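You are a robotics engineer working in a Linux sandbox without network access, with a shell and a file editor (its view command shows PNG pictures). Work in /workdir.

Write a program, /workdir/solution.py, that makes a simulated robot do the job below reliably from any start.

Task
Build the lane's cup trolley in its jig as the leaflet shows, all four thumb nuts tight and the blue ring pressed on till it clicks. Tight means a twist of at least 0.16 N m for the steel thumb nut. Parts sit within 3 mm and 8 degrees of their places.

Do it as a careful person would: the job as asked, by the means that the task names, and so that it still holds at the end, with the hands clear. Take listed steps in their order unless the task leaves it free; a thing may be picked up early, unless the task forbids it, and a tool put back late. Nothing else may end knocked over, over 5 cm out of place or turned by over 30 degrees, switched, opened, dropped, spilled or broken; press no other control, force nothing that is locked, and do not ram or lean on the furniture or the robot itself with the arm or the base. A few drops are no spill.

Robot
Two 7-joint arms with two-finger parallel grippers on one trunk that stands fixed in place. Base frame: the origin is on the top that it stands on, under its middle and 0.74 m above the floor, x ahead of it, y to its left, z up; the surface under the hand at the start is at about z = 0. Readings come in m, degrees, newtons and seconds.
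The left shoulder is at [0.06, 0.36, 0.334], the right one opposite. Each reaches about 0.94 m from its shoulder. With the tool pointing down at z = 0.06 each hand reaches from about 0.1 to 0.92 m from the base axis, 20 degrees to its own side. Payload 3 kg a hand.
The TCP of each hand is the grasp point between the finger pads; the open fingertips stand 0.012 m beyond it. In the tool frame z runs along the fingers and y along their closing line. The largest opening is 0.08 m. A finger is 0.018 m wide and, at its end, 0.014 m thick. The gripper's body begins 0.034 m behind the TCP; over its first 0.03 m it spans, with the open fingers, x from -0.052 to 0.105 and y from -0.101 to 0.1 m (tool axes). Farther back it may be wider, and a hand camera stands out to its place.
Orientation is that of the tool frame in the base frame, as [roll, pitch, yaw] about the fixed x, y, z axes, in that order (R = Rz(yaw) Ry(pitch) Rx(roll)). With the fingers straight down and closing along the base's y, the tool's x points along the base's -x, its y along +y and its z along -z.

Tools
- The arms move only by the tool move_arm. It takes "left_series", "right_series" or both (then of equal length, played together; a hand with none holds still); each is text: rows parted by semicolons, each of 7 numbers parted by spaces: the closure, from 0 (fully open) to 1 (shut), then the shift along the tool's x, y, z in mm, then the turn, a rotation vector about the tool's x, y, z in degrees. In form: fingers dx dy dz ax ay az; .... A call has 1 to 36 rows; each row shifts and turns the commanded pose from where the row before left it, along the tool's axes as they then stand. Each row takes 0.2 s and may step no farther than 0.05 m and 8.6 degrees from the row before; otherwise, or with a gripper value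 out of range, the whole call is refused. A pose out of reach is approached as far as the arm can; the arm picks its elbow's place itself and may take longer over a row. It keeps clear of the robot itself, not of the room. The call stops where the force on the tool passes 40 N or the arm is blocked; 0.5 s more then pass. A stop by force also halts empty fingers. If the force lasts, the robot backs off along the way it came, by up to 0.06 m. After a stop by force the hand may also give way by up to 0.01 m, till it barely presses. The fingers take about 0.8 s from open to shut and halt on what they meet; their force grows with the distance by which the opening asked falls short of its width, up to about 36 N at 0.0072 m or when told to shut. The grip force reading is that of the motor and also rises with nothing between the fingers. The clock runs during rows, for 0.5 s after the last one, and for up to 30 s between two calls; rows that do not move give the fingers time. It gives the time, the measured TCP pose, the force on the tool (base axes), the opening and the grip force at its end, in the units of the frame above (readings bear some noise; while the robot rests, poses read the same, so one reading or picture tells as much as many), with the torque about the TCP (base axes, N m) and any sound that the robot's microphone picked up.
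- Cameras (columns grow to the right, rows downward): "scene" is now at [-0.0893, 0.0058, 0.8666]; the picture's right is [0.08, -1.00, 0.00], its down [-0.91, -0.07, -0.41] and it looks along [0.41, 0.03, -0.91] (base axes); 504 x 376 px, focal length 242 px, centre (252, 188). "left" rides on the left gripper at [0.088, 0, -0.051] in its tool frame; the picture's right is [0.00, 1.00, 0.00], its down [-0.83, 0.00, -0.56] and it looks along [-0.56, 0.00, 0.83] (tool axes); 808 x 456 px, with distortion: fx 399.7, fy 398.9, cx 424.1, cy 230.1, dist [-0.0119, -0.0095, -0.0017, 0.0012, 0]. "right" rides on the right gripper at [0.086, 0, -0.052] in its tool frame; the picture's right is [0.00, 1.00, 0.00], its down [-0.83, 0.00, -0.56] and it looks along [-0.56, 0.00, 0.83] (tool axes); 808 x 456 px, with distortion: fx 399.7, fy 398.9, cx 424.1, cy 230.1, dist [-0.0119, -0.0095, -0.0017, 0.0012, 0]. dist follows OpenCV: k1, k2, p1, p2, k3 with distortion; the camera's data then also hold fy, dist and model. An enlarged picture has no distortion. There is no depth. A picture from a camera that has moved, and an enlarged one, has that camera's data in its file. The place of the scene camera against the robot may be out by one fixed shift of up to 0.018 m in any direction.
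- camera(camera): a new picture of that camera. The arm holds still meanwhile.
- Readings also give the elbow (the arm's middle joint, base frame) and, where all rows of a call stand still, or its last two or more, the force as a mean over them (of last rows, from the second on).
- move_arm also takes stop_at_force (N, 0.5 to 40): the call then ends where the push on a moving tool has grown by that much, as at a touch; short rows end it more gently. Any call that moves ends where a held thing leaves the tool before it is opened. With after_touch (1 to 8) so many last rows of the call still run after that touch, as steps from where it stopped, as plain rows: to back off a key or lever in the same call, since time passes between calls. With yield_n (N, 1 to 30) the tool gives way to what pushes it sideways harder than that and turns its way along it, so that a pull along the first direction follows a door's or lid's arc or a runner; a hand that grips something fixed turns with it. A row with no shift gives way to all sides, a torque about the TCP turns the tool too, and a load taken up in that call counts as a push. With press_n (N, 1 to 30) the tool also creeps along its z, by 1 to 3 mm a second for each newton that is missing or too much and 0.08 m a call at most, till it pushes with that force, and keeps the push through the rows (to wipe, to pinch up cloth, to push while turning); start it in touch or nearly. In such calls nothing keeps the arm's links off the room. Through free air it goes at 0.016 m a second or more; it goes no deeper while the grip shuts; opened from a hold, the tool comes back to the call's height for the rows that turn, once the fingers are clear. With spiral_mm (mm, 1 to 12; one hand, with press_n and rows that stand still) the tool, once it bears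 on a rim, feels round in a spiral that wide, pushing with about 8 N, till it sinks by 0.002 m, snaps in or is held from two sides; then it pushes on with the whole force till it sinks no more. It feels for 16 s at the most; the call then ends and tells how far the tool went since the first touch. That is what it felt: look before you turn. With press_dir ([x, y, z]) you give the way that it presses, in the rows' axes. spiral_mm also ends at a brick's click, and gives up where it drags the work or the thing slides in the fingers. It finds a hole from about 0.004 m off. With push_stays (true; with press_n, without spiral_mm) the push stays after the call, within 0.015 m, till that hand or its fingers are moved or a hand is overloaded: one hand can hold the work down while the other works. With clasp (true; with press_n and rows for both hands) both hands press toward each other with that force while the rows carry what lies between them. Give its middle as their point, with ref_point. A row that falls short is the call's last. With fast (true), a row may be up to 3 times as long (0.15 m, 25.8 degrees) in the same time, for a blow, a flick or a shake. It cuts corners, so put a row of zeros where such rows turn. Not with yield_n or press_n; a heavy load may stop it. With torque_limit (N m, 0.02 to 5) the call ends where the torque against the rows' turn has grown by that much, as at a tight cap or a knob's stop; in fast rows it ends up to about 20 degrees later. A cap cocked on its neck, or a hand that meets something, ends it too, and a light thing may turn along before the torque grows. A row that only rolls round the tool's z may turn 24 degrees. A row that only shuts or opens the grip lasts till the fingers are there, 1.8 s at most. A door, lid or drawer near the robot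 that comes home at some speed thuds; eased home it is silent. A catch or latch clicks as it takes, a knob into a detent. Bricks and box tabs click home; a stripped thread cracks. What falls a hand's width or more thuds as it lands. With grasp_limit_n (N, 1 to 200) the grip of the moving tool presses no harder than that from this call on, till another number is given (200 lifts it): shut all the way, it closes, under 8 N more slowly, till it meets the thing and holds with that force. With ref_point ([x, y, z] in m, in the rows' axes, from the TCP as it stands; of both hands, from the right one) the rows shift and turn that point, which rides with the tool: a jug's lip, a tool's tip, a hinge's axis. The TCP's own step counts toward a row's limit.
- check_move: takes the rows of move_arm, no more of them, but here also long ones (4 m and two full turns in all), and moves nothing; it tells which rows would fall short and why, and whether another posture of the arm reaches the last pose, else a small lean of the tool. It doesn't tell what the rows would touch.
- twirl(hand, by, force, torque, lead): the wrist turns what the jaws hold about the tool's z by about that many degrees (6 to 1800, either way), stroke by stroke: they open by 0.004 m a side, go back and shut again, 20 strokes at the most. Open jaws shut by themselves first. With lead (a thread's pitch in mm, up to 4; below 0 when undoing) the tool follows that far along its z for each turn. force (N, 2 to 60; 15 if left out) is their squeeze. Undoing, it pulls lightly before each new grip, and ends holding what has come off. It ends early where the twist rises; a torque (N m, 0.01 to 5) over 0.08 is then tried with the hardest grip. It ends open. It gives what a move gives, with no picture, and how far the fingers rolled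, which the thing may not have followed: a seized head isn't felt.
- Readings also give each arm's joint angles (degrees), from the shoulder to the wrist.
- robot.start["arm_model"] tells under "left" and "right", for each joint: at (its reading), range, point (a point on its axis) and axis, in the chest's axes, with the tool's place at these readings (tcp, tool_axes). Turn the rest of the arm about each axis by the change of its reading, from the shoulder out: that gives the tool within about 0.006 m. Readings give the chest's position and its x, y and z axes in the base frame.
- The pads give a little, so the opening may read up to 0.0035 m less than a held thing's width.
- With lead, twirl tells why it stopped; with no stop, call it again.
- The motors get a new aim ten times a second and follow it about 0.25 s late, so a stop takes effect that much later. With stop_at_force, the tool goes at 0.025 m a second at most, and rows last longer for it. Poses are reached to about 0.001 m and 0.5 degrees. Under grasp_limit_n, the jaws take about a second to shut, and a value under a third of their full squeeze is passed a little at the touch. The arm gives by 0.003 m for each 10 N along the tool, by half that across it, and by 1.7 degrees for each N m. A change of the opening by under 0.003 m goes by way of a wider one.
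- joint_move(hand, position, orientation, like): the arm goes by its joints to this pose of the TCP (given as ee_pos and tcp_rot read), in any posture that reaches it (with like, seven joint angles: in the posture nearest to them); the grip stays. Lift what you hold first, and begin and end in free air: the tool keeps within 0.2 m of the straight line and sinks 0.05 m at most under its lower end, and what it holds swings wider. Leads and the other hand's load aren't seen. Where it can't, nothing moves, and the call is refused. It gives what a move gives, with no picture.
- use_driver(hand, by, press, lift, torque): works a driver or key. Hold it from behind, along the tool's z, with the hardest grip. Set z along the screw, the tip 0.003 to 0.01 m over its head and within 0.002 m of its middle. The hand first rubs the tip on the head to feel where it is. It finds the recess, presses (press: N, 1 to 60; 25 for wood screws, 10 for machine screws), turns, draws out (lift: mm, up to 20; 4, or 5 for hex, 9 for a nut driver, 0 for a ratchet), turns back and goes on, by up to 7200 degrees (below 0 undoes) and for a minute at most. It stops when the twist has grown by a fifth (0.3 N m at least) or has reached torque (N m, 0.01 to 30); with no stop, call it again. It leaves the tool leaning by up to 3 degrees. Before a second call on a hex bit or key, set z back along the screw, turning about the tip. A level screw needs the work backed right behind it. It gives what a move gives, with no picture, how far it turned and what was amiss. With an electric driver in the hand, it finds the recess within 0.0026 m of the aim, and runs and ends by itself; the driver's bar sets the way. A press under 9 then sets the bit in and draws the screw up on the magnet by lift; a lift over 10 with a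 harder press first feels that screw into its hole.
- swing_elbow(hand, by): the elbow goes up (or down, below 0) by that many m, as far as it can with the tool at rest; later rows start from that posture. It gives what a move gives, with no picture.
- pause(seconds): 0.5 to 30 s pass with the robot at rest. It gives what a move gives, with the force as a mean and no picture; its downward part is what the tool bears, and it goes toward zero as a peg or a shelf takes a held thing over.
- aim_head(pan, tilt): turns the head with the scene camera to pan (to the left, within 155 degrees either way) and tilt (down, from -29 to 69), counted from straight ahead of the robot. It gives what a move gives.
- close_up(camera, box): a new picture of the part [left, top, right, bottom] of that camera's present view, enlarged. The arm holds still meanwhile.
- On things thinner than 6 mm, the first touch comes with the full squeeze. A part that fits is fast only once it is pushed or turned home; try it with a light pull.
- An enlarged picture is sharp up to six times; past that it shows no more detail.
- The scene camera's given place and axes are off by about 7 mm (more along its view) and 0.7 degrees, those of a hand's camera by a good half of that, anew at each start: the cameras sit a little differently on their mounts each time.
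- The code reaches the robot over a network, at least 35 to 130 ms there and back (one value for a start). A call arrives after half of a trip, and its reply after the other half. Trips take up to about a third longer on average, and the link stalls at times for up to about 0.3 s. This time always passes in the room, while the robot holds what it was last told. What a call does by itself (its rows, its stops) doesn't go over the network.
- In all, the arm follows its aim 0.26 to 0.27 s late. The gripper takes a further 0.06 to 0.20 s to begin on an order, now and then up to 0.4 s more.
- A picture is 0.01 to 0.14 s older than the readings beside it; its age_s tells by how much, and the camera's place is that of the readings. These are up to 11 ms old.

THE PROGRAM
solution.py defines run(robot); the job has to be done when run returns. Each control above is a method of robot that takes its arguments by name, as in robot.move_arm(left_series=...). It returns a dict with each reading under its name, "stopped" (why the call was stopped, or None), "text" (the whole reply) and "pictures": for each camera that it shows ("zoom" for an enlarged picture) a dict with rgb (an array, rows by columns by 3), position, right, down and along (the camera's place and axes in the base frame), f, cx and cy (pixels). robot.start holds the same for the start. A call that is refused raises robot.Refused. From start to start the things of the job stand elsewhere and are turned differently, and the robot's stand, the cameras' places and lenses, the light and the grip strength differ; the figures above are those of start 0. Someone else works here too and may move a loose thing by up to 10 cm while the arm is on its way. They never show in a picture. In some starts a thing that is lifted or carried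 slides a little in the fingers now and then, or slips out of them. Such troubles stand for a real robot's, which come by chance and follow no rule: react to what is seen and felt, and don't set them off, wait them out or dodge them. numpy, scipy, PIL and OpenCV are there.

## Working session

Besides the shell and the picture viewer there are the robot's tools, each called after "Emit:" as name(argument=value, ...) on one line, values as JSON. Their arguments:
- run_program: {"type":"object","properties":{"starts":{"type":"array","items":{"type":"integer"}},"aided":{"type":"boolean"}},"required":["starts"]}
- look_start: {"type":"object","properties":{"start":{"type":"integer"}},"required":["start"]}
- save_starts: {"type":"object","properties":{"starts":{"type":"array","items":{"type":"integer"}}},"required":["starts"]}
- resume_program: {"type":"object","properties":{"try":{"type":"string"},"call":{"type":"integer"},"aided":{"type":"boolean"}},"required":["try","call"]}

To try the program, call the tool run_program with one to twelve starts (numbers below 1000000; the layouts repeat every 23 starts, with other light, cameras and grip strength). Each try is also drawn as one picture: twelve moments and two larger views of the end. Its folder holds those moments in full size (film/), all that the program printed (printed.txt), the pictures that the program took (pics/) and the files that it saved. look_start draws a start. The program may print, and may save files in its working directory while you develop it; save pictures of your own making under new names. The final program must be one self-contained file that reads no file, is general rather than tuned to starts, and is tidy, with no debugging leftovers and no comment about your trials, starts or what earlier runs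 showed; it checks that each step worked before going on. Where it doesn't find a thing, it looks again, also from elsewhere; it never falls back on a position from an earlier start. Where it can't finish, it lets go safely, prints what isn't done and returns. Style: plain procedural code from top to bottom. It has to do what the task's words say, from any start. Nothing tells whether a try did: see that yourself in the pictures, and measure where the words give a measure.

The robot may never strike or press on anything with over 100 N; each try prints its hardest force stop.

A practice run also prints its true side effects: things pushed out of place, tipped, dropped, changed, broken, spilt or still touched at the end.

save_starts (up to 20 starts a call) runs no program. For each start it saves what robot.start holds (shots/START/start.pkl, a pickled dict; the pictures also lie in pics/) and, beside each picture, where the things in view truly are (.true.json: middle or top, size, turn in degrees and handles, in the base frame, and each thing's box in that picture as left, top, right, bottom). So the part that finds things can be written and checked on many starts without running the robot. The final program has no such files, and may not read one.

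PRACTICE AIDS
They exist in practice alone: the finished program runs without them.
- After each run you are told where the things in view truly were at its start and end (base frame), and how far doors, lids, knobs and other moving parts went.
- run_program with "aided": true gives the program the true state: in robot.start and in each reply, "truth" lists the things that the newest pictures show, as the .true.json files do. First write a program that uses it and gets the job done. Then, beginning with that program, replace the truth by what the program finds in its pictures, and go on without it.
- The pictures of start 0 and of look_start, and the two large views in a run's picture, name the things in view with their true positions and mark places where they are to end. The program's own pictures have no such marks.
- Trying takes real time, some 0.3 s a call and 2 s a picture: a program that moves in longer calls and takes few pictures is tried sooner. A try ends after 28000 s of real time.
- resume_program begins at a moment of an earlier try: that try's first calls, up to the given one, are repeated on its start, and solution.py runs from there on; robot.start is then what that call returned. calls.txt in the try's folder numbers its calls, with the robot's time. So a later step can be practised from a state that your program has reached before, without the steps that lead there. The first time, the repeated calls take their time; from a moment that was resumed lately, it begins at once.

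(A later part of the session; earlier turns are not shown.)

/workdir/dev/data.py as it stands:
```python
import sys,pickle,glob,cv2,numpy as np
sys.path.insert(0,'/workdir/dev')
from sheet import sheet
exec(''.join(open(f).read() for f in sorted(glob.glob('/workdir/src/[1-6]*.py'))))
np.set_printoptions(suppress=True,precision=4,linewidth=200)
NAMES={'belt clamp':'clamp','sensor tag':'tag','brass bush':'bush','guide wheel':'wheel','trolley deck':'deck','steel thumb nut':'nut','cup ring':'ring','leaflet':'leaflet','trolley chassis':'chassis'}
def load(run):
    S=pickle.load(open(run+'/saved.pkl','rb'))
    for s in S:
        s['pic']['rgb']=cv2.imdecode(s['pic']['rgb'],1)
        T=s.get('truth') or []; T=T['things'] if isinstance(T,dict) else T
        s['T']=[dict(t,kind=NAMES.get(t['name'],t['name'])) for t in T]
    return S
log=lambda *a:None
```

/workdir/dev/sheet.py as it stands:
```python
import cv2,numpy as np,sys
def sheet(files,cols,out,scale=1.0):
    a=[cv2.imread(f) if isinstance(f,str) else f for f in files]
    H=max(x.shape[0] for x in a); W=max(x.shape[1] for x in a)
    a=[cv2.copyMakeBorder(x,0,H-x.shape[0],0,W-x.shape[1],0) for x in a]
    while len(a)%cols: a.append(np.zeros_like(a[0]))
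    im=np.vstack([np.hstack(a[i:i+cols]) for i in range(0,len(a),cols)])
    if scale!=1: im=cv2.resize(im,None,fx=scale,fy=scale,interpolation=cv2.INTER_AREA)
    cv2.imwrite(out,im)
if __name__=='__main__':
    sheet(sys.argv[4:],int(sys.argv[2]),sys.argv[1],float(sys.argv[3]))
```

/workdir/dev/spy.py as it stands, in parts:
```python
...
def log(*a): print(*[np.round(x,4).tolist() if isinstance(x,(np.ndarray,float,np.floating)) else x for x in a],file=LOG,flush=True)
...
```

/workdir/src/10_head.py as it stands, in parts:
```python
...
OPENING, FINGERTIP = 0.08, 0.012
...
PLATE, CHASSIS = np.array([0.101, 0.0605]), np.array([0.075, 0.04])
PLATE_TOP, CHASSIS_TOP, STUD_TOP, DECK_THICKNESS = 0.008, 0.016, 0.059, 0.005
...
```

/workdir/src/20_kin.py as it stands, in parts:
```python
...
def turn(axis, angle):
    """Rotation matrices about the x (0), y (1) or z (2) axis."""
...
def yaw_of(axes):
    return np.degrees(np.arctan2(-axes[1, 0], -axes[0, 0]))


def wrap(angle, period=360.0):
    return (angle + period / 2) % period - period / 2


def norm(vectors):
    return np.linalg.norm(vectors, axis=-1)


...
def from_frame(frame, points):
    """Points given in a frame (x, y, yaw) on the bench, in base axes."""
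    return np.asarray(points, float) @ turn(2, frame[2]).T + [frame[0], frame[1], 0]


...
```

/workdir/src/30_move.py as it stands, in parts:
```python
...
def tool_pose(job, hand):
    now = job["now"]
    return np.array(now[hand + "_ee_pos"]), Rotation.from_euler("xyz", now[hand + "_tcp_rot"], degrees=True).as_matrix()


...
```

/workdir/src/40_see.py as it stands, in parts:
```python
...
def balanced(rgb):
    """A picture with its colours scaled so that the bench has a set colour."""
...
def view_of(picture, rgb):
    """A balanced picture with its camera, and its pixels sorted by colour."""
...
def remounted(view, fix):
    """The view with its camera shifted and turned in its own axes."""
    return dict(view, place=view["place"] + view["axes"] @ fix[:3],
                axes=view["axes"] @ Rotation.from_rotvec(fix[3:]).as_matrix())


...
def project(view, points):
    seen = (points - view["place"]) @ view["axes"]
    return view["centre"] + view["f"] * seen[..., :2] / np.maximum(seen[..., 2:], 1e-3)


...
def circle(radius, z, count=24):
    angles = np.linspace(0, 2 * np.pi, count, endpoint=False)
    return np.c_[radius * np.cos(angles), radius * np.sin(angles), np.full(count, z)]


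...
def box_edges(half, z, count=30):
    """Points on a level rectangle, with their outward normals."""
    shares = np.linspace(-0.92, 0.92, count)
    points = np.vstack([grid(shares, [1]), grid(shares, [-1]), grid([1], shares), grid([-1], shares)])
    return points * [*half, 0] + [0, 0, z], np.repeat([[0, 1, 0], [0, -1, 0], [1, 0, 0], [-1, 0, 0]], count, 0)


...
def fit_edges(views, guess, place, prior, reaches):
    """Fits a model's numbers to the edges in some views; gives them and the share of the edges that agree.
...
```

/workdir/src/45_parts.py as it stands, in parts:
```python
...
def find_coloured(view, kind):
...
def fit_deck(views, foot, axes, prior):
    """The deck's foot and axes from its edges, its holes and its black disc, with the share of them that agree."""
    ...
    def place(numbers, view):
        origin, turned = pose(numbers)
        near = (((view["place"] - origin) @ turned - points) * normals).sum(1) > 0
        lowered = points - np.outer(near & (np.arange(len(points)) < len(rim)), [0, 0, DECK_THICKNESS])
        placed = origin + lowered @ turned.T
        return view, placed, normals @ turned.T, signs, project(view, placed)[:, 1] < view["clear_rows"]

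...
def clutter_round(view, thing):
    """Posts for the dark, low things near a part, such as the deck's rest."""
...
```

Emit:
run_program(starts=[0,1,3,6], aided=true)

```text
start 0: the program ran to its end; ended at 489 s after 354 calls; force stops 0; side effects: none; picture: runs/022_start0/film.png
truly, at the start (base frame, m): brass bush middle [0.585, 0.338, 0.013], turned -147.0 degrees; guide wheel middle [0.514, 0.218, 0.007], turned 15.0 degrees; guide wheel middle [0.286, 0.39, 0.007], turned -33.0 degrees; brass bush middle [0.595, 0.255, 0.013], turned -30.0 degrees; guide wheel middle [0.389, 0.324, 0.007], turned -100.0 degrees; guide wheel middle [0.555, 0.398, 0.007], turned -110.0 degrees; belt clamp middle [0.489, 0.301, 0.008], turned 120.0 degrees; sensor tag middle [0.509, 0.127, 0.01], turned -87.0 degrees; trolley deck middle [0.303, -0.076, 0.018], turned -115.0 degrees; steel thumb nut middle [0.075, 0.105, 0.007], turned -80.0 degrees; steel thumb nut middle [0.196, 0.062, 0.007], turned 2.0 degrees; steel thumb nut middle [0.262, 0.033, 0.007], turned -58.0 degrees; cup ring middle [0.198, 0.277, 0.011], turned 103.0 degrees; leaflet middle [0.572, -0.077, 0.133], turned -135.0 degrees; trolley chassis middle [0.368, 0.127, 0.034], turned -135.0 degrees
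truly, at the end (base frame, m): brass bush middle [0.349, 0.067, 0.029], turned 172.0 degrees; guide wheel middle [0.386, 0.188, 0.029], turned 1.0 degrees; guide wheel middle [0.428, 0.148, 0.029], turned -18.0 degrees; brass bush middle [0.428, 0.147, 0.029], turned -42.0 degrees; guide wheel middle [0.349, 0.066, 0.029], turned -144.0 degrees; guide wheel middle [0.308, 0.109, 0.029], turned -170.0 degrees; belt clamp middle [0.374, 0.12, 0.024], turned 45.0 degrees; sensor tag middle [0.35, 0.145, 0.026], turned -131.0 degrees; trolley deck middle [0.367, 0.128, 0.05], turned -135.0 degrees; steel thumb nut middle [0.075, 0.105, 0.007], turned -80.0 degrees; steel thumb nut middle [0.196, 0.062, 0.007], turned 2.0 degrees; steel thumb nut middle [0.436, -0.002, 0.007], turned -12.0 degrees; steel thumb nut middle [0.428, 0.147, 0.054], turned 46.0 degrees; cup ring middle [0.198, 0.277, 0.011], turned 103.0 degrees

start 1: the program ran to its end; ended at 394 s after 231 calls; force stops 0; side effects: none; picture: runs/022_start1/film.png
truly, at the start (base frame, m): guide wheel middle [0.413, 0.028, 0.007], turned 53.0 degrees; guide wheel middle [0.349, 0.102, 0.007], turned -78.0 degrees; guide wheel middle [0.2, 0.044, 0.007], turned -72.0 degrees; guide wheel middle [0.115, 0.021, 0.007], turned -73.0 degrees; belt clamp middle [0.162, 0.096, 0.008], turned -52.0 degrees; trolley deck middle [0.522, -0.267, 0.014], turned -54.0 degrees; steel thumb nut middle [0.654, -0.205, 0.007], turned -5.0 degrees; steel thumb nut middle [0.47, -0.047, 0.007], turned 64.0 degrees; steel thumb nut middle [0.654, -0.336, 0.007], turned 1.0 degrees; cup ring middle [0.308, -0.274, 0.011], turned -87.0 degrees; leaflet middle [0.61, 0.045, 0.133], turned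 -46.0 degrees; trolley chassis middle [0.368, -0.127, 0.034], turned -45.0 degrees
truly, at the end (base frame, m): brass bush middle [0.281, 0.085, 0.013], turned 49.0 degrees; guide wheel middle [0.413, 0.028, 0.007], turned 53.0 degrees; brass bush middle [0.123, -0.227, 0.013], turned 158.0 degrees; guide wheel middle [0.349, 0.102, 0.007], turned -78.0 degrees; brass bush middle [0.349, 0.022, 0.013], turned 98.0 degrees; guide wheel middle [0.2, 0.044, 0.007], turned -72.0 degrees; brass bush middle [0.24, -0.224, 0.013], turned -162.0 degrees; guide wheel middle [0.115, 0.021, 0.007], turned -73.0 degrees; belt clamp middle [0.374, -0.12, 0.024], turned -45.0 degrees; sensor tag middle [0.173, 0.126, 0.007], turned -15.0 degrees; trolley deck middle [0.522, -0.267, 0.014], turned -54.0 degrees; steel thumb nut middle [0.654, -0.205, 0.007], turned -5.0 degrees; steel thumb nut middle [0.221, -0.052, 0.007], turned 114.0 degrees; steel thumb nut middle [0.654, -0.336, 0.007], turned 1.0 degrees; cup ring middle [0.308, -0.274, 0.011], turned -87.0 degrees; trolley chassis middle [0.368, -0.127, 0.034], turned -45.0 degrees
Stopped: the tag won't go in
Not done: tag, bush, bush, bush, bush, wheel, wheel, wheel, wheel, deck, nut, nut, nut, nut, ring

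start 3: the program ran to its end; ended at 423 s after 438 calls; force stops 0; side effects: none; picture: runs/022_start3/film.png
truly, at the start (base frame, m): brass bush middle [0.426, 0.25, 0.013], turned 74.0 degrees; guide wheel middle [0.518, 0.25, 0.007], turned -95.0 degrees; guide wheel middle [0.417, 0.341, 0.007], turned -124.0 degrees; guide wheel middle [0.47, 0.01, 0.007], turned 135.0 degrees; brass bush middle [0.45, 0.307, 0.013], turned -82.0 degrees; guide wheel middle [0.492, 0.082, 0.007], turned -46.0 degrees; belt clamp middle [0.619, 0.393, 0.008], turned -45.0 degrees; sensor tag middle [0.647, 0.177, 0.01], turned -37.0 degrees; trolley deck middle [0.313, -0.049, 0.017], turned -81.0 degrees; steel thumb nut middle [0.31, 0.179, 0.007], turned -109.0 degrees; steel thumb nut middle [0.22, 0.133, 0.007], turned 20.0 degrees; steel thumb nut middle [0.2, 0.073, 0.007], turned -54.0 degrees; steel thumb nut middle [0.271, 0.263, 0.007], turned 80.0 degrees; cup ring middle [0.139, -0.007, 0.011], turned -136.0 degrees; leaflet middle [0.579, -0.083, 0.133], turned -135.0 degrees; trolley chassis middle [0.368, 0.127, 0.034], turned -135.0 degrees
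truly, at the end (base frame, m): brass bush middle [0.427, 0.147, 0.029], turned 68.0 degrees; guide wheel middle [0.518, 0.25, 0.007], turned -95.0 degrees; brass bush middle [0.386, 0.188, 0.029], turned 12.0 degrees; guide wheel middle [0.417, 0.341, 0.007], turned -124.0 degrees; brass bush middle [0.156, 0.276, 0.013], turned 108.0 degrees; guide wheel middle [0.47, 0.01, 0.007], turned 135.0 degrees; brass bush middle [0.348, 0.067, 0.029], turned -110.0 degrees; guide wheel middle [0.492, 0.082, 0.007], turned -46.0 degrees; belt clamp middle [0.374, 0.12, 0.024], turned -135.0 degrees; sensor tag middle [0.35, 0.145, 0.026], turned -8.0 degrees; trolley deck middle [0.313, -0.049, 0.017], turned -81.0 degrees; steel thumb nut middle [0.31, 0.179, 0.007], turned -109.0 degrees; steel thumb nut middle [0.22, 0.133, 0.007], turned 20.0 degrees; steel thumb nut middle [0.2, 0.073, 0.007], turned -54.0 degrees; cup ring middle [0.139, -0.007, 0.011], turned -136.0 degrees; trolley chassis middle [0.367, 0.127, 0.034], turned -135.0 degrees
Stopped: the bush can't be picked up
Not done: bush, wheel, wheel, wheel, wheel, deck, nut, nut, nut, nut, ring

start 6: the program ran to its end; ended at 572 s after 402 calls; force stops 0; side effects: none; picture: runs/022_start6/film.png
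truly, at the start (base frame, m): guide wheel middle [0.477, 0.031, 0.007], turned -138.0 degrees; brass bush middle [0.632, 0.47, 0.013], turned 137.0 degrees; guide wheel middle [0.406, 0.334, 0.007], turned 120.0 degrees; brass bush middle [0.586, 0.266, 0.013], turned 97.0 degrees; guide wheel middle [0.43, 0.067, 0.007], turned -103.0 degrees; brass bush middle [0.302, 0.251, 0.013], turned 44.0 degrees; guide wheel middle [0.687, 0.21, 0.007], turned -10.0 degrees; belt clamp middle [0.516, 0.077, 0.008], turned 21.0 degrees; sensor tag middle [0.289, 0.184, 0.01], turned -90.0 degrees; trolley deck middle [0.317, -0.091, 0.018], turned 57.0 degrees; cup ring middle [0.175, 0.016, 0.011], turned 131.0 degrees; leaflet middle [0.565, -0.086, 0.133], turned -134.0 degrees; trolley chassis middle [0.368, 0.127, 0.034], turned -135.0 degrees
truly, at the end (base frame, m): guide wheel middle [0.387, 0.187, 0.029], turned -123.0 degrees; brass bush middle [0.308, 0.107, 0.029], turned 91.0 degrees; guide wheel middle [0.428, 0.145, 0.029], turned 164.0 degrees; brass bush middle [0.387, 0.187, 0.029], turned 68.0 degrees; guide wheel middle [0.349, 0.066, 0.029], turned -133.0 degrees; brass bush middle [0.427, 0.146, 0.029], turned 25.0 degrees; guide wheel middle [0.308, 0.107, 0.029], turned -25.0 degrees; belt clamp middle [0.375, 0.119, 0.024], turned 45.0 degrees; sensor tag middle [0.351, 0.144, 0.026], turned -105.0 degrees; trolley deck middle [0.368, 0.127, 0.05], turned 45.0 degrees; steel thumb nut middle [0.428, 0.146, 0.054], turned 142.0 degrees; steel thumb nut middle [0.436, -0.007, 0.007], turned -138.0 degrees; steel thumb nut middle [0.171, 0.149, 0.007], turned -32.0 degrees; steel thumb nut middle [0.217, 0.095, 0.007], turned 156.0 degrees;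 cup ring middle [0.175, 0.016, 0.011], turned 131.0 degrees
```

```bash
cd /workdir; cat > dev/l.sh <<'E'
#!/bin/sh
# l.sh RUN [from-pattern] [n]: short log
sed -e 's/np.float64//g; s/np.int64//g; s/, /,/g' runs/$1/log.txt | cut -c1-${W:-260}
E
chmod +x dev/l.sh; dev/l.sh 022_start1 | grep -n -v '^  #' | head -40 | cut -c1-200; dev/l.sh 022_start1 | awk '/== hover tag/{c++} c==1' | head -40
```

```text
9:work 1.9043999910354614 ((0.35600000000000004),(-0.132),(135.0)) ((0.5455046173579952),(-0.03300505063388359),(-45.0))
18:jig fit [-1.426,-2.7112,10.1675,-15.3834,5.5659,-1.8385,368.2493,-127.0062,-781.9742,-0.366,0.2698,2.4312] -44.6645 0.7444 4
19:socket [(46),(7)]
29:jig fit [6.6331,-0.0241,-5.08,1.1849,-14.7437,0.9809,368.377,-128.6468,-790.117,-0.3404,0.9211,3.0612] -45.095 0.8013 4
30:socket [(74),(15)]
31:things [('deck',[0.526,-0.27],0.0),('nut',[0.222,-0.051],0.1),('bush',[0.351,0.024],0.3),('nut',[0.474,-0.046],0.4),('wheel',[0.114,0.024],0.4),('wheel',[0.2,0.047],0.5),('bush',[0.282,0.088],0.5),
33:== hover clamp [0.1621,0.0998,0.0] right 0 0.0
36:seen [('clamp',[0.1612,0.0957],0.5),('wheel',[0.1131,0.0199],0.6)]
37:   grip 0 0.0 4
42:   held [-0.5262,0.0,18.9987]
44:== over clamp right 1 0.0
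50:   lowered 0.0158 0.016
54:REFUSED joint_move it found no way there; nothing moved
56:REFUSED joint_move it found no way there; nothing moved
60:== hover tag [0.1538,-0.1911,0.0] left 90 0.0
63:seen [('tag',[0.1519,-0.1872],0.2),('bush',[0.2406,-0.2237],0.3),('bush',[0.1219,-0.2265],0.5)]
64:   grip 90 0.0 0
69:   held [-0.3036,0.0,19.4976]
70:!! grip failed
79:things [('deck',[0.526,-0.27],0.0),('nut',[0.222,-0.051],0.0),('bush',[0.351,0.024],0.3),('nut',[0.474,-0.046],0.3),('wheel',[0.114,0.024],0.4),('bush',[0.282,0.087],0.4),('wheel',[0.2,0.047],0.5),
81:== hover tag [0.1465,-0.2019,0.0] left 80 0.0
84:seen [('bush',[0.2409,-0.2236],0.4),('tag',[0.1484,-0.1981],0.7),('bush',[0.1221,-0.2272],1.1)]
85:   grip 80 0.0 0
90:   held [1.0305,0.0,19.8982]
92:== over tag left 2 0.0
97:   lowered 0.0225 0.016
99:   spiralled 0.0221 0.016
100:!! not in
103:== put down [0.414,-0.032,0.0] 20
110:== hover tag [0.414,-0.032,0.0] right 80 0.994
113:seen [('bush',[0.3476,0.0228],0.3),('wheel',[0.4143,0.0283],0.4),('tag',[0.4131,-0.0333],0.5),('wheel',[0.3485,0.1041],0.5),('nut',[0.4711,-0.0482],1.6)]
114:   grip 60 2.0151 481
119:   held [-0.0789,0.0,20.1996]
121:== over tag right 6 0.0
128:   lowered 0.0229 0.016
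130:   spiralled 0.0224 0.016
131:!! not in
134:== put down [0.174,0.128,0.0] 5
140:== hover tag [0.174,0.128,0.0] right 60 0.0
143:seen [('bush',[0.2837,0.083],0.3),('wheel',[0.2005,0.0418],0.4),('tag',[0.1753,0.1275],0.5)]
== hover tag [0.1538,-0.1911,0.0] left 90 0.0
  #62 m 88.5 l [0.154,-0.1913,0.1245] [-179.8,0.0,90.0] F [0.1,0.4,0.5] T -0.01 w 0.0303 0.0 [75,20,5,126,-3,34,-8] {} 
  #64 picture left [('tag',[0.152,-0.188,0.01],63.0,0)]
seen [('tag',[0.1519,-0.1872],0.2),('bush',[0.2406,-0.2237],0.3),('bush',[0.1219,-0.2265],0.5)]
   grip 90 0.0 0
  #65 m 91.5 l [0.1516,-0.1876,0.0645] [-179.8,0.1,90.0] F [-0.2,-0.4,-0.7] T -0.01 w 0.0303 0.0 [77,28,3,126,-2,27,-8] {} 
  #66 m 93.9 l [0.1512,-0.1869,0.0195] [-179.8,0.0,90.0] F [0.3,1.1,0.6] T 0.01 w 0.0303 0.0 [78,34,3,124,-3,22,-7] {'stop_at_force': 8} 
  #67 m 94.9 l [0.1512,-0.187,0.0196] [-179.8,0.0,89.9] F [0.1,0.5,0.9] T -0.01 w 0.0129 23.0 [78,34,3,124,-3,22,-7] {} 
  #68 m 96.7 l [0.1521,-0.1852,0.1236] [-179.8,0.1,90.0] F [0.2,-0.4,-0.1] T 0.0 w 0.0 16.5 [76,20,5,127,-2,34,-8] {} 
   held [-0.3036,0.0,19.4976]
!! grip failed
  #69 m 98.0 l [0.1521,-0.1855,0.1236] [-179.8,0.0,90.0] F [-0.7,0.4,0.9] T -0.02 w 0.0298 0.1 [76,20,5,127,-2,34,-8] {} 
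  #70 j 101.0 l [0.1748,0.2706,0.6379] [-179.9,0.0,142.0] F [0.1,0.3,0.2] T 0.0 w 0.0298 0.0 [37,-58,0,116,0,122,-1]  
  #73 picture scene []
  #74 picture scene []
  #75 picture scene []
  #76 picture scene []
  #77 picture scene []
  #78 picture scene []
things [('deck',[0.526,-0.27],0.0),('nut',[0.222,-0.051],0.0),('bush',[0.351,0.024],0.3),('nut',[0.474,-0.046],0.3),('wheel',[0.114,0.024],0.4),('bush',[0.282,0.087],0.4),('wheel',[0.2,0.047],0.5),('bush',[0.241,-0.226],0.5),('wheel',[0.417,0.03],0.6),('bush',
  #79 j 108.3 l [0.1465,-0.2016,0.1249] [-180.0,0.0,60.2] F [0.4,-0.5,0.2] T 0.0 w 0.0298 0.1 [82,21,0,124,0,35,-39]  
```

```bash
cd /workdir; dev/l.sh 022_start3 | grep -n -v '^  #' | tail -32 | cut -c1-200; sed -n '/== hover bush/,$p' runs/022_start3/log.txt | tail -8 | cut -c1-250; tail -22 runs/022_start3/calls.txt | tr '\n' ';'
```

```text
83:== hover bush [0.4256,0.2497,0.0] left 75 0.0
86:seen [('wheel',[0.4174,0.3422],0.5),('bush',[0.426,0.2497],0.6),('bush',[0.4499,0.3056],1.5)]
87:   grip 75 0.0 472
92:   held [0.3199,0.0,22.1996]
94:== over bush left 9 3.6906
99:   lowered 0.016 0.016
104:== hover bush [0.4499,0.3056,0.0] left 90 0.049
107:seen [('wheel',[0.4172,0.3423],0.5),('bush',[0.3128,0.2392],0.5),('wheel',[0.5189,0.2494],0.7),('bush',[0.4505,0.3072],0.7)]
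108:   grip 90 0.4282 69
113:   held [0.7469,-0.0,20.2004]
115:== over bush left 7 3.6906
122:   lowered 0.0171 0.016
126:REFUSED joint_move it found no way there; nothing moved
128:REFUSED joint_move it found no way there; nothing moved
132:== hover bush [0.3128,0.2392,0.0] right 5 0.0
135:seen [('nut',[0.2701,0.2637],0.5),('bush',[0.3154,0.2405],0.6),('nut',[0.31,0.1788],2.5)]
136:   grip 5 0.0 168
141:   held [-1.3584,-0.0,21.1024]
143:== over bush right 9 5.5406
148:   lowered 0.0162 0.016
164:== hover bush [0.1578,0.276,0.0] None None None
177:== hover bush [0.1578,0.276,0.0] None None None
190:== hover bush [0.1578,0.276,0.0] None None None
203:== hover bush [0.1578,0.276,0.0] None None None
216:== hover bush [0.1578,0.276,0.0] None None None
229:== hover bush [0.1578,0.276,0.0] None None None
242:== hover bush [0.1578,0.276,0.0] None None None
255:== hover bush [0.1578,0.276,0.0] None None None
268:== hover bush [0.1578,0.276,0.0] None None None
281:== hover bush [0.1578,0.276,0.0] None None None
294:== hover bush [0.1578,0.276,0.0] None None None
307:== hover bush [0.1578,0.276,0.0] None None None
  #421 j 414.5 r [0.1577, 0.2754, 0.1275] [179.9, 19.9, -29.9] F [0.0, 0.4, 0.0] T -0.01 w 0.0205 0.0 [60, 31, 19, 111, 16, 34, -87]  
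  #423 j 416.0 r [0.1579, 0.2757, 0.1264] [-180.0, 11.8, -45.0] F [-0.3, 0.3, 0.2] T 0.04 w 0.0205 0.1 [70, 30, 10, 112, 9, 33, -64]  
  #425 j 417.3 r [0.1578, 0.2758, 0.126] [179.8, 12.0, -29.8] F [-1.1, 0.2, -0.3] T -0.01 w 0.0205 0.0 [61, 32, 20, 109, 2, 37, -74]  
  #427 j 418.7 r [0.1575, 0.2763, 0.1272] [-180.0, 20.2, -45.0] F [0.2, -0.1, 0.6] T 0.0 w 0.0205 0.0 [63, 30, 17, 114, 19, 27, -74]  
  #429 j 420.0 r [0.1579, 0.2759, 0.1273] [-179.7, 20.1, -59.8] F [0.6, -0.2, -0.6] T 0.04 w 0.0205 0.1 [71, 28, 10, 117, 23, 21, -62]  
  #431 j 421.9 r [0.1576, 0.2762, 0.1276] [-179.7, 19.9, -14.6] F [0.0, 0.0, -0.2] T -0.02 w 0.0205 0.1 [60, 33, 20, 107, 14, 42, -100]  
  #433 j 423.2 r [0.1574, 0.2758, 0.1265] [179.9, 11.9, -15.1] F [-0.2, 0.7, 0.0] T 0.01 w 0.0205 0.1 [56, 34, 25, 107, -3, 41, -86]  
== hover bush [0.1578, 0.276, 0.0] None None None
413 408.2 s joint_move;414 408.3 s check_move;415 409.9 s joint_move;416 410.0 s check_move;417 411.2 s joint_move;418 411.4 s check_move;419 412.6 s joint_move;420 412.8 s check_move;421 414.5 s joint_move;422 414.6 s check_move;423 416.0 s joint_move;424 416.2 s check_move;425 417.3 s joint_move;426 417.4 s check_move;427 418.7 s joint_move;428 418.8 s check_move;429 420.0 s joint_move;430 420.1 s check_move;431 421.9 s joint_move;432 422.0 s check_move;433 423.2 s joint_move;434 423.4 s check_move;
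```

```bash
cd /workdir; for s in 0 6; do echo START $s; dev/l.sh 022_start$s | grep -v -e '^  #' -e '^seen' -e '^things' -e socket -e '^work' | cut -c1-130 | awk '{printf "%s | ", $0} /lowered|proof|failed/{print ""}'; done | sed 's/REFUSED joint_move it found no way there; nothing moved/REF/g; s/  */ /g'
```

```text
START 0
REF | jig fit [6.3072,1.5826,6.5541,-6.3438,-12.7809,-0.6823,367.573,127.4406,-2359.2875,-0.7662,-0.2491,2.3143] -135.0446 0.7097 4 | jig fit [-0.0626,5.5709,-3.4503,-5.9499,5.8067,-8.5637,366.9817,128.3115,-2352.7509,0.3505,-0.0057,2.3073] -134.6705 0.7433 4 | == hover clamp [0.4956,0.31,0.0] left 10 0.0 | grip 0 0.0 0 | held [0.1868,0.0,17.8991] | == over clamp left 0 0.0 | lowered 0.0159 0.016 | 
== hover tag [0.5173,0.1307,0.0] left 60 0.0 | grip 60 0.0 235 | held [-0.7162,0.0,19.8034] | == over tag left 6 0.0 | lowered 0.0228 0.016 | 
 spiralled 0.0159 0.016 | == hover bush [0.6055,0.2625,0.0] left 60 0.0 | grip 60 0.0 0 | held [-0.0014,-0.0,21.8] | == over bush left 8 3.6 | lowered 0.0162 0.016 | 
== hover bush [0.5842,0.3401,0.0] left 65 0.0 | grip 65 0.0 15 | held [-0.8146,0.0,22.3026] | == over bush left 6 3.6906 | lowered 0.0161 0.016 | 
== hover bush [0.3612,0.2311,0.0] left 105 4.2339 | grip 105 8.757 586 | held [-0.422,0.0,21.7006] | == over bush left 8 3.8752 | lowered 0.0159 0.016 | 
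REF | REF | == hover bush [0.3105,0.3427,0.0] right 25 0.0 | grip 25 0.0 30 | held [-0.1201,0.0,22.402] | == over bush right 8 3.664 | lowered 0.0159 0.016 | 
== hover wheel [0.2848,0.3897,0.0] right 30 0.0 | grip 30 139.6 104 | == hover wheel [0.2851,0.3887,0.0] right 55 8.5324 | grip 55 27.6125 25 | == hover wheel [0.2862,0.3883,0.0] right 40 0.0 | grip 40 43.7927 23 | == hover wheel [0.2853,0.3883,0.0] right 50 0.3369 | grip 50 0.2918 15 | held [-0.3974,0.0,15.5995] | == over wheel right 10 0.9601 | lowered 0.0419 0.021 | 
 spiralled 0.0221 0.021 | == hover wheel [0.3884,0.3227,0.0] left 115 0.0 | grip 115 0.0 0 | held [-0.5925,-0.0,14.6016] | == over wheel left 6 0.8648 | lowered 0.0223 0.021 | 
== hover wheel [0.5143,0.2205,0.0] left 115 0.0 | grip 115 0.0145 45 | held [-0.1296,0.0,14.0996] | == over wheel left 8 0.225 | lowered 0.022 0.021 | 
== hover wheel [0.5541,0.3996,0.0] left 0 0.0 | grip 0 74.4 29 | == hover wheel [0.5539,0.3987,0.0] left 110 0.7667 | grip 110 0.0 1 | held [-0.2015,-0.0,15.5004] | == over wheel left 5 0.2427 | lowered 0.0415 0.021 | 
 spiralled 0.022 0.021 | == hover deck [0.3,-0.08,0.004] left 13 0.0 | deck [0.3024,-0.074,0.0122] [0.3024,-0.0745,0.0112] 65.0346 0.218 0.0119 0.9259 | grip 13 0.0 44 | held [0.1563,0.0,17.2656] | == over deck left 1 0.0 | deck in hand [0.1563,0.0,17.2656] [0.6407,-0.4642,16.2391] [-0.1335,0.4114,0.0072] 0.6585 | lowered 0.0618 0.042 | 
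 spiralled 0.0445 0.042 | == hover nut [0.2581,0.0337,0.0] left 5 0.0 | grip 5 0.0714 398 | held [-0.1911,-0.0,14.6985] | == over nut left 0 0.0 | lowered 0.0585 0.053 | 
 proof stopped in row 7 (left hand): the torque grew by the amount asked; the commanded pose is now the measured one | 
REF | REF | START 6
REF | jig fit [3.4723,0.0396,-0.571,-12.2313,-1.5684,0.5594,367.8785,127.7844,-2360.101,-0.6445,-0.1966,2.0709] -135.1052 0.7296 4 | jig fit [-2.0569,0.1513,-3.8976,-0.6019,-2.9306,8.2392,367.7399,126.9121,-2353.6099,0.2949,-0.1066,1.4992] -134.766 0.7474 4 | == hover clamp [0.5198,0.0749,0.0] left 5 47.9455 | grip 15 175.5455 202 | == hover clamp [0.5157,0.0765,0.0] left 11 122.6967 | grip 1 123.2772 74 | !! grip failed | 
== hover clamp [0.5151,0.076,0.0] left 5 57.5 | grip 15 179.6 183 | == hover clamp [0.5163,0.0763,0.0] left 11 122.7981 | grip 1 123.1105 66 | held [-4.5855,0.0,19.3741] | == put down [0.558,0.336,0.0] 16 | == hover clamp [0.558,0.336,0.0] left 0 0.0 | grip 0 0.0 0 | held [0.0881,-0.0,18.3] | == over clamp left 0 0.0 | lowered 0.0161 0.016 | 
REF | REF | == hover tag [0.2932,0.185,0.0] right 110 0.0 | grip 110 0.0 467 | held [-0.0889,0.0,19.8004] | == over tag right 8 0.0 | lowered 0.0156 0.016 | 
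== hover bush [0.3011,0.2533,0.0] right 110 0.0 | grip 110 0.0 28 | held [0.3443,0.0,22.3] | == over bush right 8 3.8328 | lowered 0.0159 0.016 | 
== hover bush [0.2183,0.2381,0.0] right 40 0.0 | grip 40 0.0 0 | held [0.4387,0.0,22.2017] | == over bush right 9 4.309 | lowered 0.0148 0.016 | 
== hover bush [0.5866,0.2644,0.0] left 0 0.0 | grip 0 0.0 0 | held [0.332,-0.0,22.1] | == over bush left 7 3.6 | lowered 0.0158 0.016 | 
== hover bush [0.6372,0.4713,0.0] left 5 0.0 | grip 5 0.0 0 | held [-0.1455,0.0,22.0] | == over bush left 6 3.6906 | lowered 0.0161 0.016 | 
== hover wheel [0.4068,0.3364,0.0] left 0 0.0 | grip 0 139.6 7 | == hover wheel [0.4063,0.3338,0.0] left 100 0.0 | grip 100 0.0 0 | held [-0.0039,0.0,15.5] | == over wheel left 12 0.225 | lowered 0.0218 0.021 | 
== hover wheel [0.4294,0.0667,0.0] left 45 0.0 | grip 45 94.7677 947 | == hover wheel [0.4306,0.0669,0.0] left 50 13.9809 | grip 50 93.5006 917 | == hover wheel [0.4306,0.0672,0.0] left 50 93.5006 | grip 50 93.5006 919 | held [-0.178,-0.0,15.5003] | == over wheel left 7 0.4627 | lowered 0.0218 0.021 | 
== hover wheel [0.4776,0.0302,0.0] left 105 3.7648 | grip 105 4.4131 273 | held [0.2941,0.0,14.6985] | == over wheel left 10 0.2475 | lowered 0.0218 0.021 | 
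== hover wheel [0.6898,0.2085,0.0] left 95 0.0 | grip 95 0.0 0 | held [-0.3099,-0.0,15.4] | == over wheel left 8 0.2427 | lowered 0.0218 0.021 | 
== hover deck [0.318,-0.096,0.004] left 15 0.0 | deck [0.3169,-0.0905,0.012] [0.317,-0.091,0.011] 57.1121 0.2957 0.0116 0.9139 | grip 15 0.0 155 | held [0.3572,0.0,18.0632] | == over deck left 1 0.026 | deck in hand [0.3572,0.0,18.0632] [1.048,0.484,16.3172] [0.1042,-0.3398,0.1109] 0.7821 | lowered 0.062 0.042 | 
 spiralled 0.0447 0.042 | !! not in | == put down [0.222,-0.272,0.0] 1 | == hover deck [0.222,-0.272,0.0] left 15 0.0 | deck [0.2221,-0.2728,0.0023] [0.2216,-0.2736,0.0006] 14.9027 0.4186 0.0017 0.8826 | grip 15 75.6865 69 | == hover deck [0.2216,-0.2736,0.0006] left 13 12.9274 | deck [0.2222,-0.2732,0.0022] [0.2215,-0.2737,0.0004] 14.8975 0.3088 0.0017 0.9755 | grip 13 2.7403 213 | held [0.1555,0.0,18.4639] | == over deck left 1 0.0 | deck in hand [0.1555,0.0,18.4639] [1.0289,0.6678,16.4442] [0.1685,0.2997,0.074] 0.6481 | lowered 0.0606 0.042 | 
 spiralled 0.0442 0.042 | == hover nut [0.1258,-0.1527,0.0] left 60 0.0 | grip 60 0.0 0 | held [-0.3196,0.0,14.1] | == over nut left 0 0.0 | lowered 0.0569 0.053 | 
 proof stopped in row 3 (left hand): the torque grew by the amount asked; the commanded pose is now the measured one | 
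REF | REF | 
```

```bash
cd /workdir; grep -n 'picture' runs/022_start1/log.txt | sed -n 17,32p | cut -c1-120; ls runs/022_start1/pics | grep png | tr '\n' ' '
```

```text
53:  #56 picture right [('clamp', [0.374, -0.12, 0.024], -45.0, 0), ('trolley chassis', [0.367, -0.127, 0.034], -45.0, 0
62:  #64 picture left [('tag', [0.152, -0.188, 0.01], 63.0, 0)]
73:  #73 picture scene []
74:  #74 picture scene []
75:  #75 picture scene []
76:  #76 picture scene []
77:  #77 picture scene []
78:  #78 picture scene []
83:  #83 picture left [('tag', [0.147, -0.201, 0.007], -21.0, 90)]
93:  #91 picture left [('tag', [0.348, -0.147, 0.113], -42.0, 90)]
112:  #108 picture right [('tag', [0.411, -0.032, 0.007], -90.0, 90)]
122:  #116 picture right [('tag', [0.349, -0.147, 0.111], -45.0, 90)]
142:  #134 picture right [('tag', [0.174, 0.126, 0.007], -15.0, 90)]
152:  #142 picture right [('tag', [0.349, -0.147, 0.112], -44.0, 90)]
171:  #159 picture right [('tag', [0.174, 0.126, 0.007], -15.0, 90)]
181:  #167 picture right [('tag', [0.349, -0.147, 0.112], -43.0, 90)]
000_left.png 000_right.png 000_scene.png 005_scene.png 006_zoom.png 007_zoom.png 008_zoom.png 009_zoom.png 010_zoom.png 011_zoom.png 015_zoom.png 019_zoom.png 022_zoom.png 026_zoom.png 031_zoom.png 035_zoom.png 038_zoom.png 042_zoom.png 048_zoom.png 058_zoom.png 067_zoom.png 079_zoom.png 089_scene.png 090_zoom.png 091_zoom.png 092_zoom.png 093_zoom.png 094_zoom.png 095_zoom.png 101_zoom.png 110_zoom.png 131_zoom.png 140_zoom.png 160_zoom.png 169_zoom.png 188_zoom.png 196_zoom.png 215_zoom.png 224_zoom.png 242_zoom.png 251_zoom.png 
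```

```bash
cd /workdir; cat >> dev/data.py <<'E'
import json,re
def load2(run):
    """pictures of a run made with dev/spy.py, with their truth, readings and the hand's fix"""
    R=pickle.load(open(run+'/rec.pkl','rb')); F=sorted(glob.glob(run+'/pics/*_zoom.png'),key=lambda f:int(f.split('/')[-1].split('_')[0]))[-len(R):]
    L=open(run+'/log.txt').read().split('\n'); fix={}; last=None; tag=''; tags={}
    for l in L:
        m=re.match(r'  #(\d+) picture (\w+)',l)
        if m: last=m.group(2); tags[int(m.group(1))]=tag; tag='after'
        if l.startswith('=='): tag=' '.join(l.split()[1:3])
        if l.startswith('jig fit'): fix[last]=np.array(json.loads(l[8:l.index(']')+1]))[:6]/1000
    for r,f in zip(R,F):
        r['file']=f; r['tag']=tags.get(r['n'],''); r['fix']=fix.get(r['cam'],np.zeros(6)); r['T']=[dict(t,kind=NAMES.get(t['name'],t['name'])) for t in r['truth']]
    return R
def pic_of(r): return dict(json.load(open(r['file'][:-4]+'.json')),rgb=cv2.imread(r['file'])[...,::-1])
def view2(r):
    p=pic_of(r); v=remounted(view_of(p,balanced(p['rgb'])),r['fix']); pos,ax=tool_pose(r,r['cam'])
    return dict(v,clear_rows=project(v,pos+ax@[0.012,0,FINGERTIP])[1])
def bgr(v): return (np.clip(v['rgb'],0,1)*255).astype(np.uint8)[...,::-1].copy()
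E
python3 - <<'E'
p='/workdir/src/45_parts.py'; s=open(p).read()
s=s.replace('''        near = (((view["place"] - origin) @ turned - points) * normals).sum(1) > 0
        lowered = points - np.outer(near & (np.arange(len(points)) < len(rim)), [0, 0, DECK_THICKNESS])
        placed = origin + lowered @ turned.T
''','''        placed = origin + points @ turned.T
''')
open(p,'w').write(s)
E
cat > /tmp/a.py <<'E'
exec(open('/workdir/dev/data.py').read())
ims=[]
for run in ('runs/022_start0','runs/022_start6'):
    for r in load2(run):
        if r['tag'] in('hover deck','over deck'):
            v=view2(r); T=[t for t in r['T'] if t['kind']=='deck'][0]
            if r['tag']=='over deck': v['clear_rows']=456
            f,a,share=fit_deck([v],np.array(T['centre'])-[0,0,.0075],turn(2,T['yaw']),np.array([10,10,30,3,3,1]))
            print(r['tag'],(f+a[:,2]*.0075-T['centre'])*1000,round(wrap(yaw_of(-a)-T['yaw'],180),2),np.degrees(np.arccos(a[2,2])).round(2),T['tilt'],round(share,2))
        if r['tag'] in('hover wheel','hover clamp'):
            v=view2(r); k=r['tag'][6:]; p=tool_pose(r,r['cam'])[0]
            th=min(find_coloured(v,k),key=lambda t:norm(t['foot']-p)); c=clutter_round(v,th)
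            if len(c)>20 and len(ims)<9:
                im=bgr(v)
                for u,w in project(v,c[:,:3]).astype(int): cv2.circle(im,(u,w),1,(0,0,255),-1)
                ims.append(im[40:360,210:630])
sheet(ims,3,'/tmp/v.png',0.9)
E
python3 /tmp/a.py;  dev/l.sh 022_start6 | awk '/== hover clamp/{c++} c==2' | cut -c1-330
```

```text
hover deck [-0.5425  1.9978  1.7353] 0.04 0.22 0 0.92
over deck [1.1937 2.5821 2.4617] 0.31 0.63 0 0.58
hover deck [-0.1799  0.6016  1.6411] 0.12 0.19 0 0.83
over deck [0.1671 1.7587 3.0938] 0.13 0.41 1 0.78
hover deck [1.0419 1.5021 2.1172] -0.11 0.24 0 0.94
hover deck [1.4518 0.8275 1.8641] -0.1 0.38 0 0.95
over deck [1.5246 1.7245 3.0458] 0.07 0.95 0 0.64
== hover clamp [0.5157,0.0765,0.0] left 11 122.6967
  #44 m 61.6 l [0.5155,0.0767,0.1259] [180.0,-12.0,20.9] F [-0.1,1.0,-0.2] T -0.03 w 0.0323 0.1 [-2,20,33,132,-42,30,-93] {} 
  #46 picture left [('clamp',[0.516,0.077,0.008],21.0,0)]
seen [('clamp',[0.5151,0.076],0.6)]
   grip 1 123.2772 74
  #47 m 64.7 l [0.5149,0.0757,0.0647] [180.0,-12.0,20.9] F [1.0,-0.3,0.7] T 0.0 w 0.0323 0.0 [4,28,26,130,-54,26,-84] {} 
  #48 m 67.4 l [0.5151,0.0764,0.0226] [179.6,-12.0,20.9] F [-0.1,-0.2,0.0] T -0.01 w 0.0323 0.0 [7,34,21,127,-61,23,-78] {'stop_at_force': 8} ["stopped in row 9 (left hand): the force on the tool changed by as much as was asked; the commanded pose now lies on 
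!! grip failed
  #49 m 68.2 l [0.5152,0.0763,0.0228] [179.7,-12.0,20.9] F [-0.4,0.8,-0.1] T 0.01 w 0.0323 0.1 [7,34,21,127,-61,23,-78] {} 
  #50 m 70.0 l [0.514,0.0759,0.1249] [-179.8,-12.2,20.8] F [0.0,-0.8,-1.3] T 0.01 w 0.0323 0.1 [-1,20,33,132,-43,30,-93] {} 
  #51 j 72.4 l [0.5155,0.0759,0.1257] [179.9,-0.1,111.1] F [0.5,0.7,0.2] T 0.03 w 0.0323 0.1 [21,18,11,130,-6,33,-32]  
```

View /tmp/v.png

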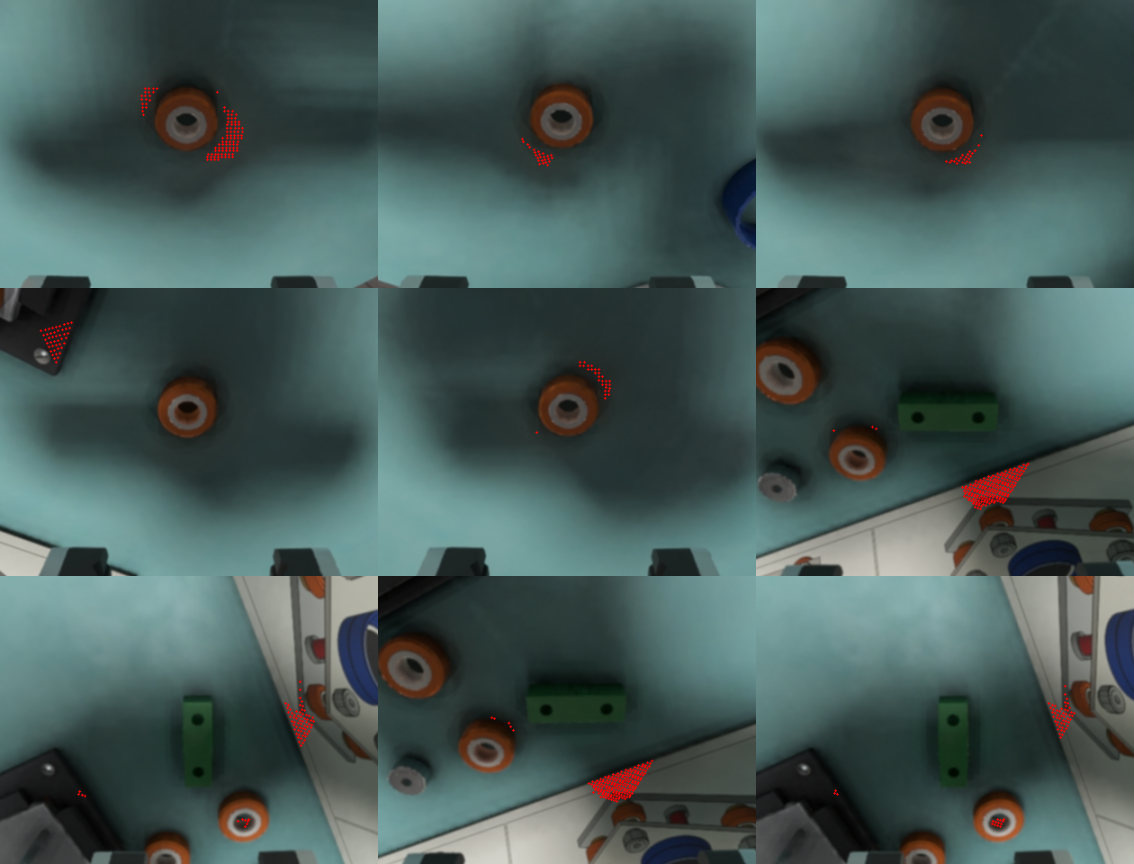

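```bash
cd /workdir; cat > /tmp/a.py <<'E'
exec(open('/workdir/dev/data.py').read())
def place2(n,view):
    view=remounted(view,n[:6])
    plate,chassis=((x,y,np.degrees(yaw)) for x,y,yaw in (n[6:9],n[6:9]+n[9:12]))
    (rim,normals),top=box_edges(PLATE+n[12:14],PLATE_TOP+n[16]),box_edges(CHASSIS+n[14:16],CHASSIS_TOP+n[17])[0]
    points=np.vstack([from_frame(plate,rim),from_frame(chassis,top)])
    normals,signs=np.tile(normals@turn(2,plate[2]).T,(2,1)),np.repeat([1,-1],len(rim))
    return view,points,normals,signs,(signs<0)|(((view["place"]-points)*normals).sum(1)<0)
for run in sorted(glob.glob('runs/022_*')):
    R=load2(run); L=[json.loads(l[8:l.index(']')+1]) for l in open(run+'/log.txt') if l.startswith('jig fit')]
    H=[r for r in R if r['cam']!='scene'][:8]
    for k in (0,1):
        views=[view_of(pic_of(r),balanced(pic_of(r)['rgb'])) for r in H[4*k:4*k+4]]
        g=np.r_[np.array(L[k])/1000,np.zeros(6)]
        o=[]
        for pr in ([1,1,1,1,1e5,1e5],[1,1,1e5,1e5,1,1e5]):
            n,share=fit_edges(views,g,place2,np.r_[[3]*3,[6]*3,[1]*3,[300,300,30],pr],(3,2,2))
            dz=(views[0]['axes']@(n[:3]-g[:3]))[2]
            o+=[round(dz*1000,2),(n[12:]*1000).round(2),round(share,2)]
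        print(run[-6:],H[4*k]['cam'][0],*o)
E
python3 /tmp/a.py
```

```text
start0 r -1.41 [-1.68 -0.91 -0.73 -0.7  -0.    0.  ] 0.92 -1.23 [-1.25 -0.61 -0.83 -0.75 -1.06 -0.  ] 0.93
start0 l -1.84 [-1.56 -0.97 -0.58 -0.46 -0.    0.  ] 0.93 -1.62 [-1.22 -0.71 -0.66 -0.52 -0.83 -0.  ] 0.93
start1 l -0.77 [-1.45 -1.01 -0.6  -0.56 -0.    0.  ] 0.9 -0.64 [-1.05 -0.63 -0.71 -0.62 -1.15  0.  ] 0.92
start1 r -1.88 [-1.28 -0.98 -0.23 -0.37 -0.    0.  ] 0.89 -1.63 [-0.77 -0.62 -0.   -0.3  -0.47  0.  ] 0.9
start3 r -1.84 [-1.31 -0.96 -0.23 -0.43 -0.    0.  ] 0.84 -1.51 [-0.82 -0.62 -0.   -0.36 -0.63 -0.  ] 0.84
start3 l -1.95 [-1.61 -1.19 -0.35 -0.24 -0.    0.  ] 0.89 -1.35 [-0.76 -0.51 -0.   -0.   -0.9  -0.  ] 0.9
start6 r -0.87 [-1.57 -1.01 -0.74 -0.71 -0.    0.  ] 0.94 -0.58 [-1.26 -0.7  -0.82 -0.76 -0.93 -0.  ] 0.94
start6 l -2.02 [-1.63 -0.95 -0.48 -0.39 -0.    0.  ] 0.93 -1.87 [-1.36 -0.76 -0.56 -0.45 -0.7  -0.  ] 0.93
```

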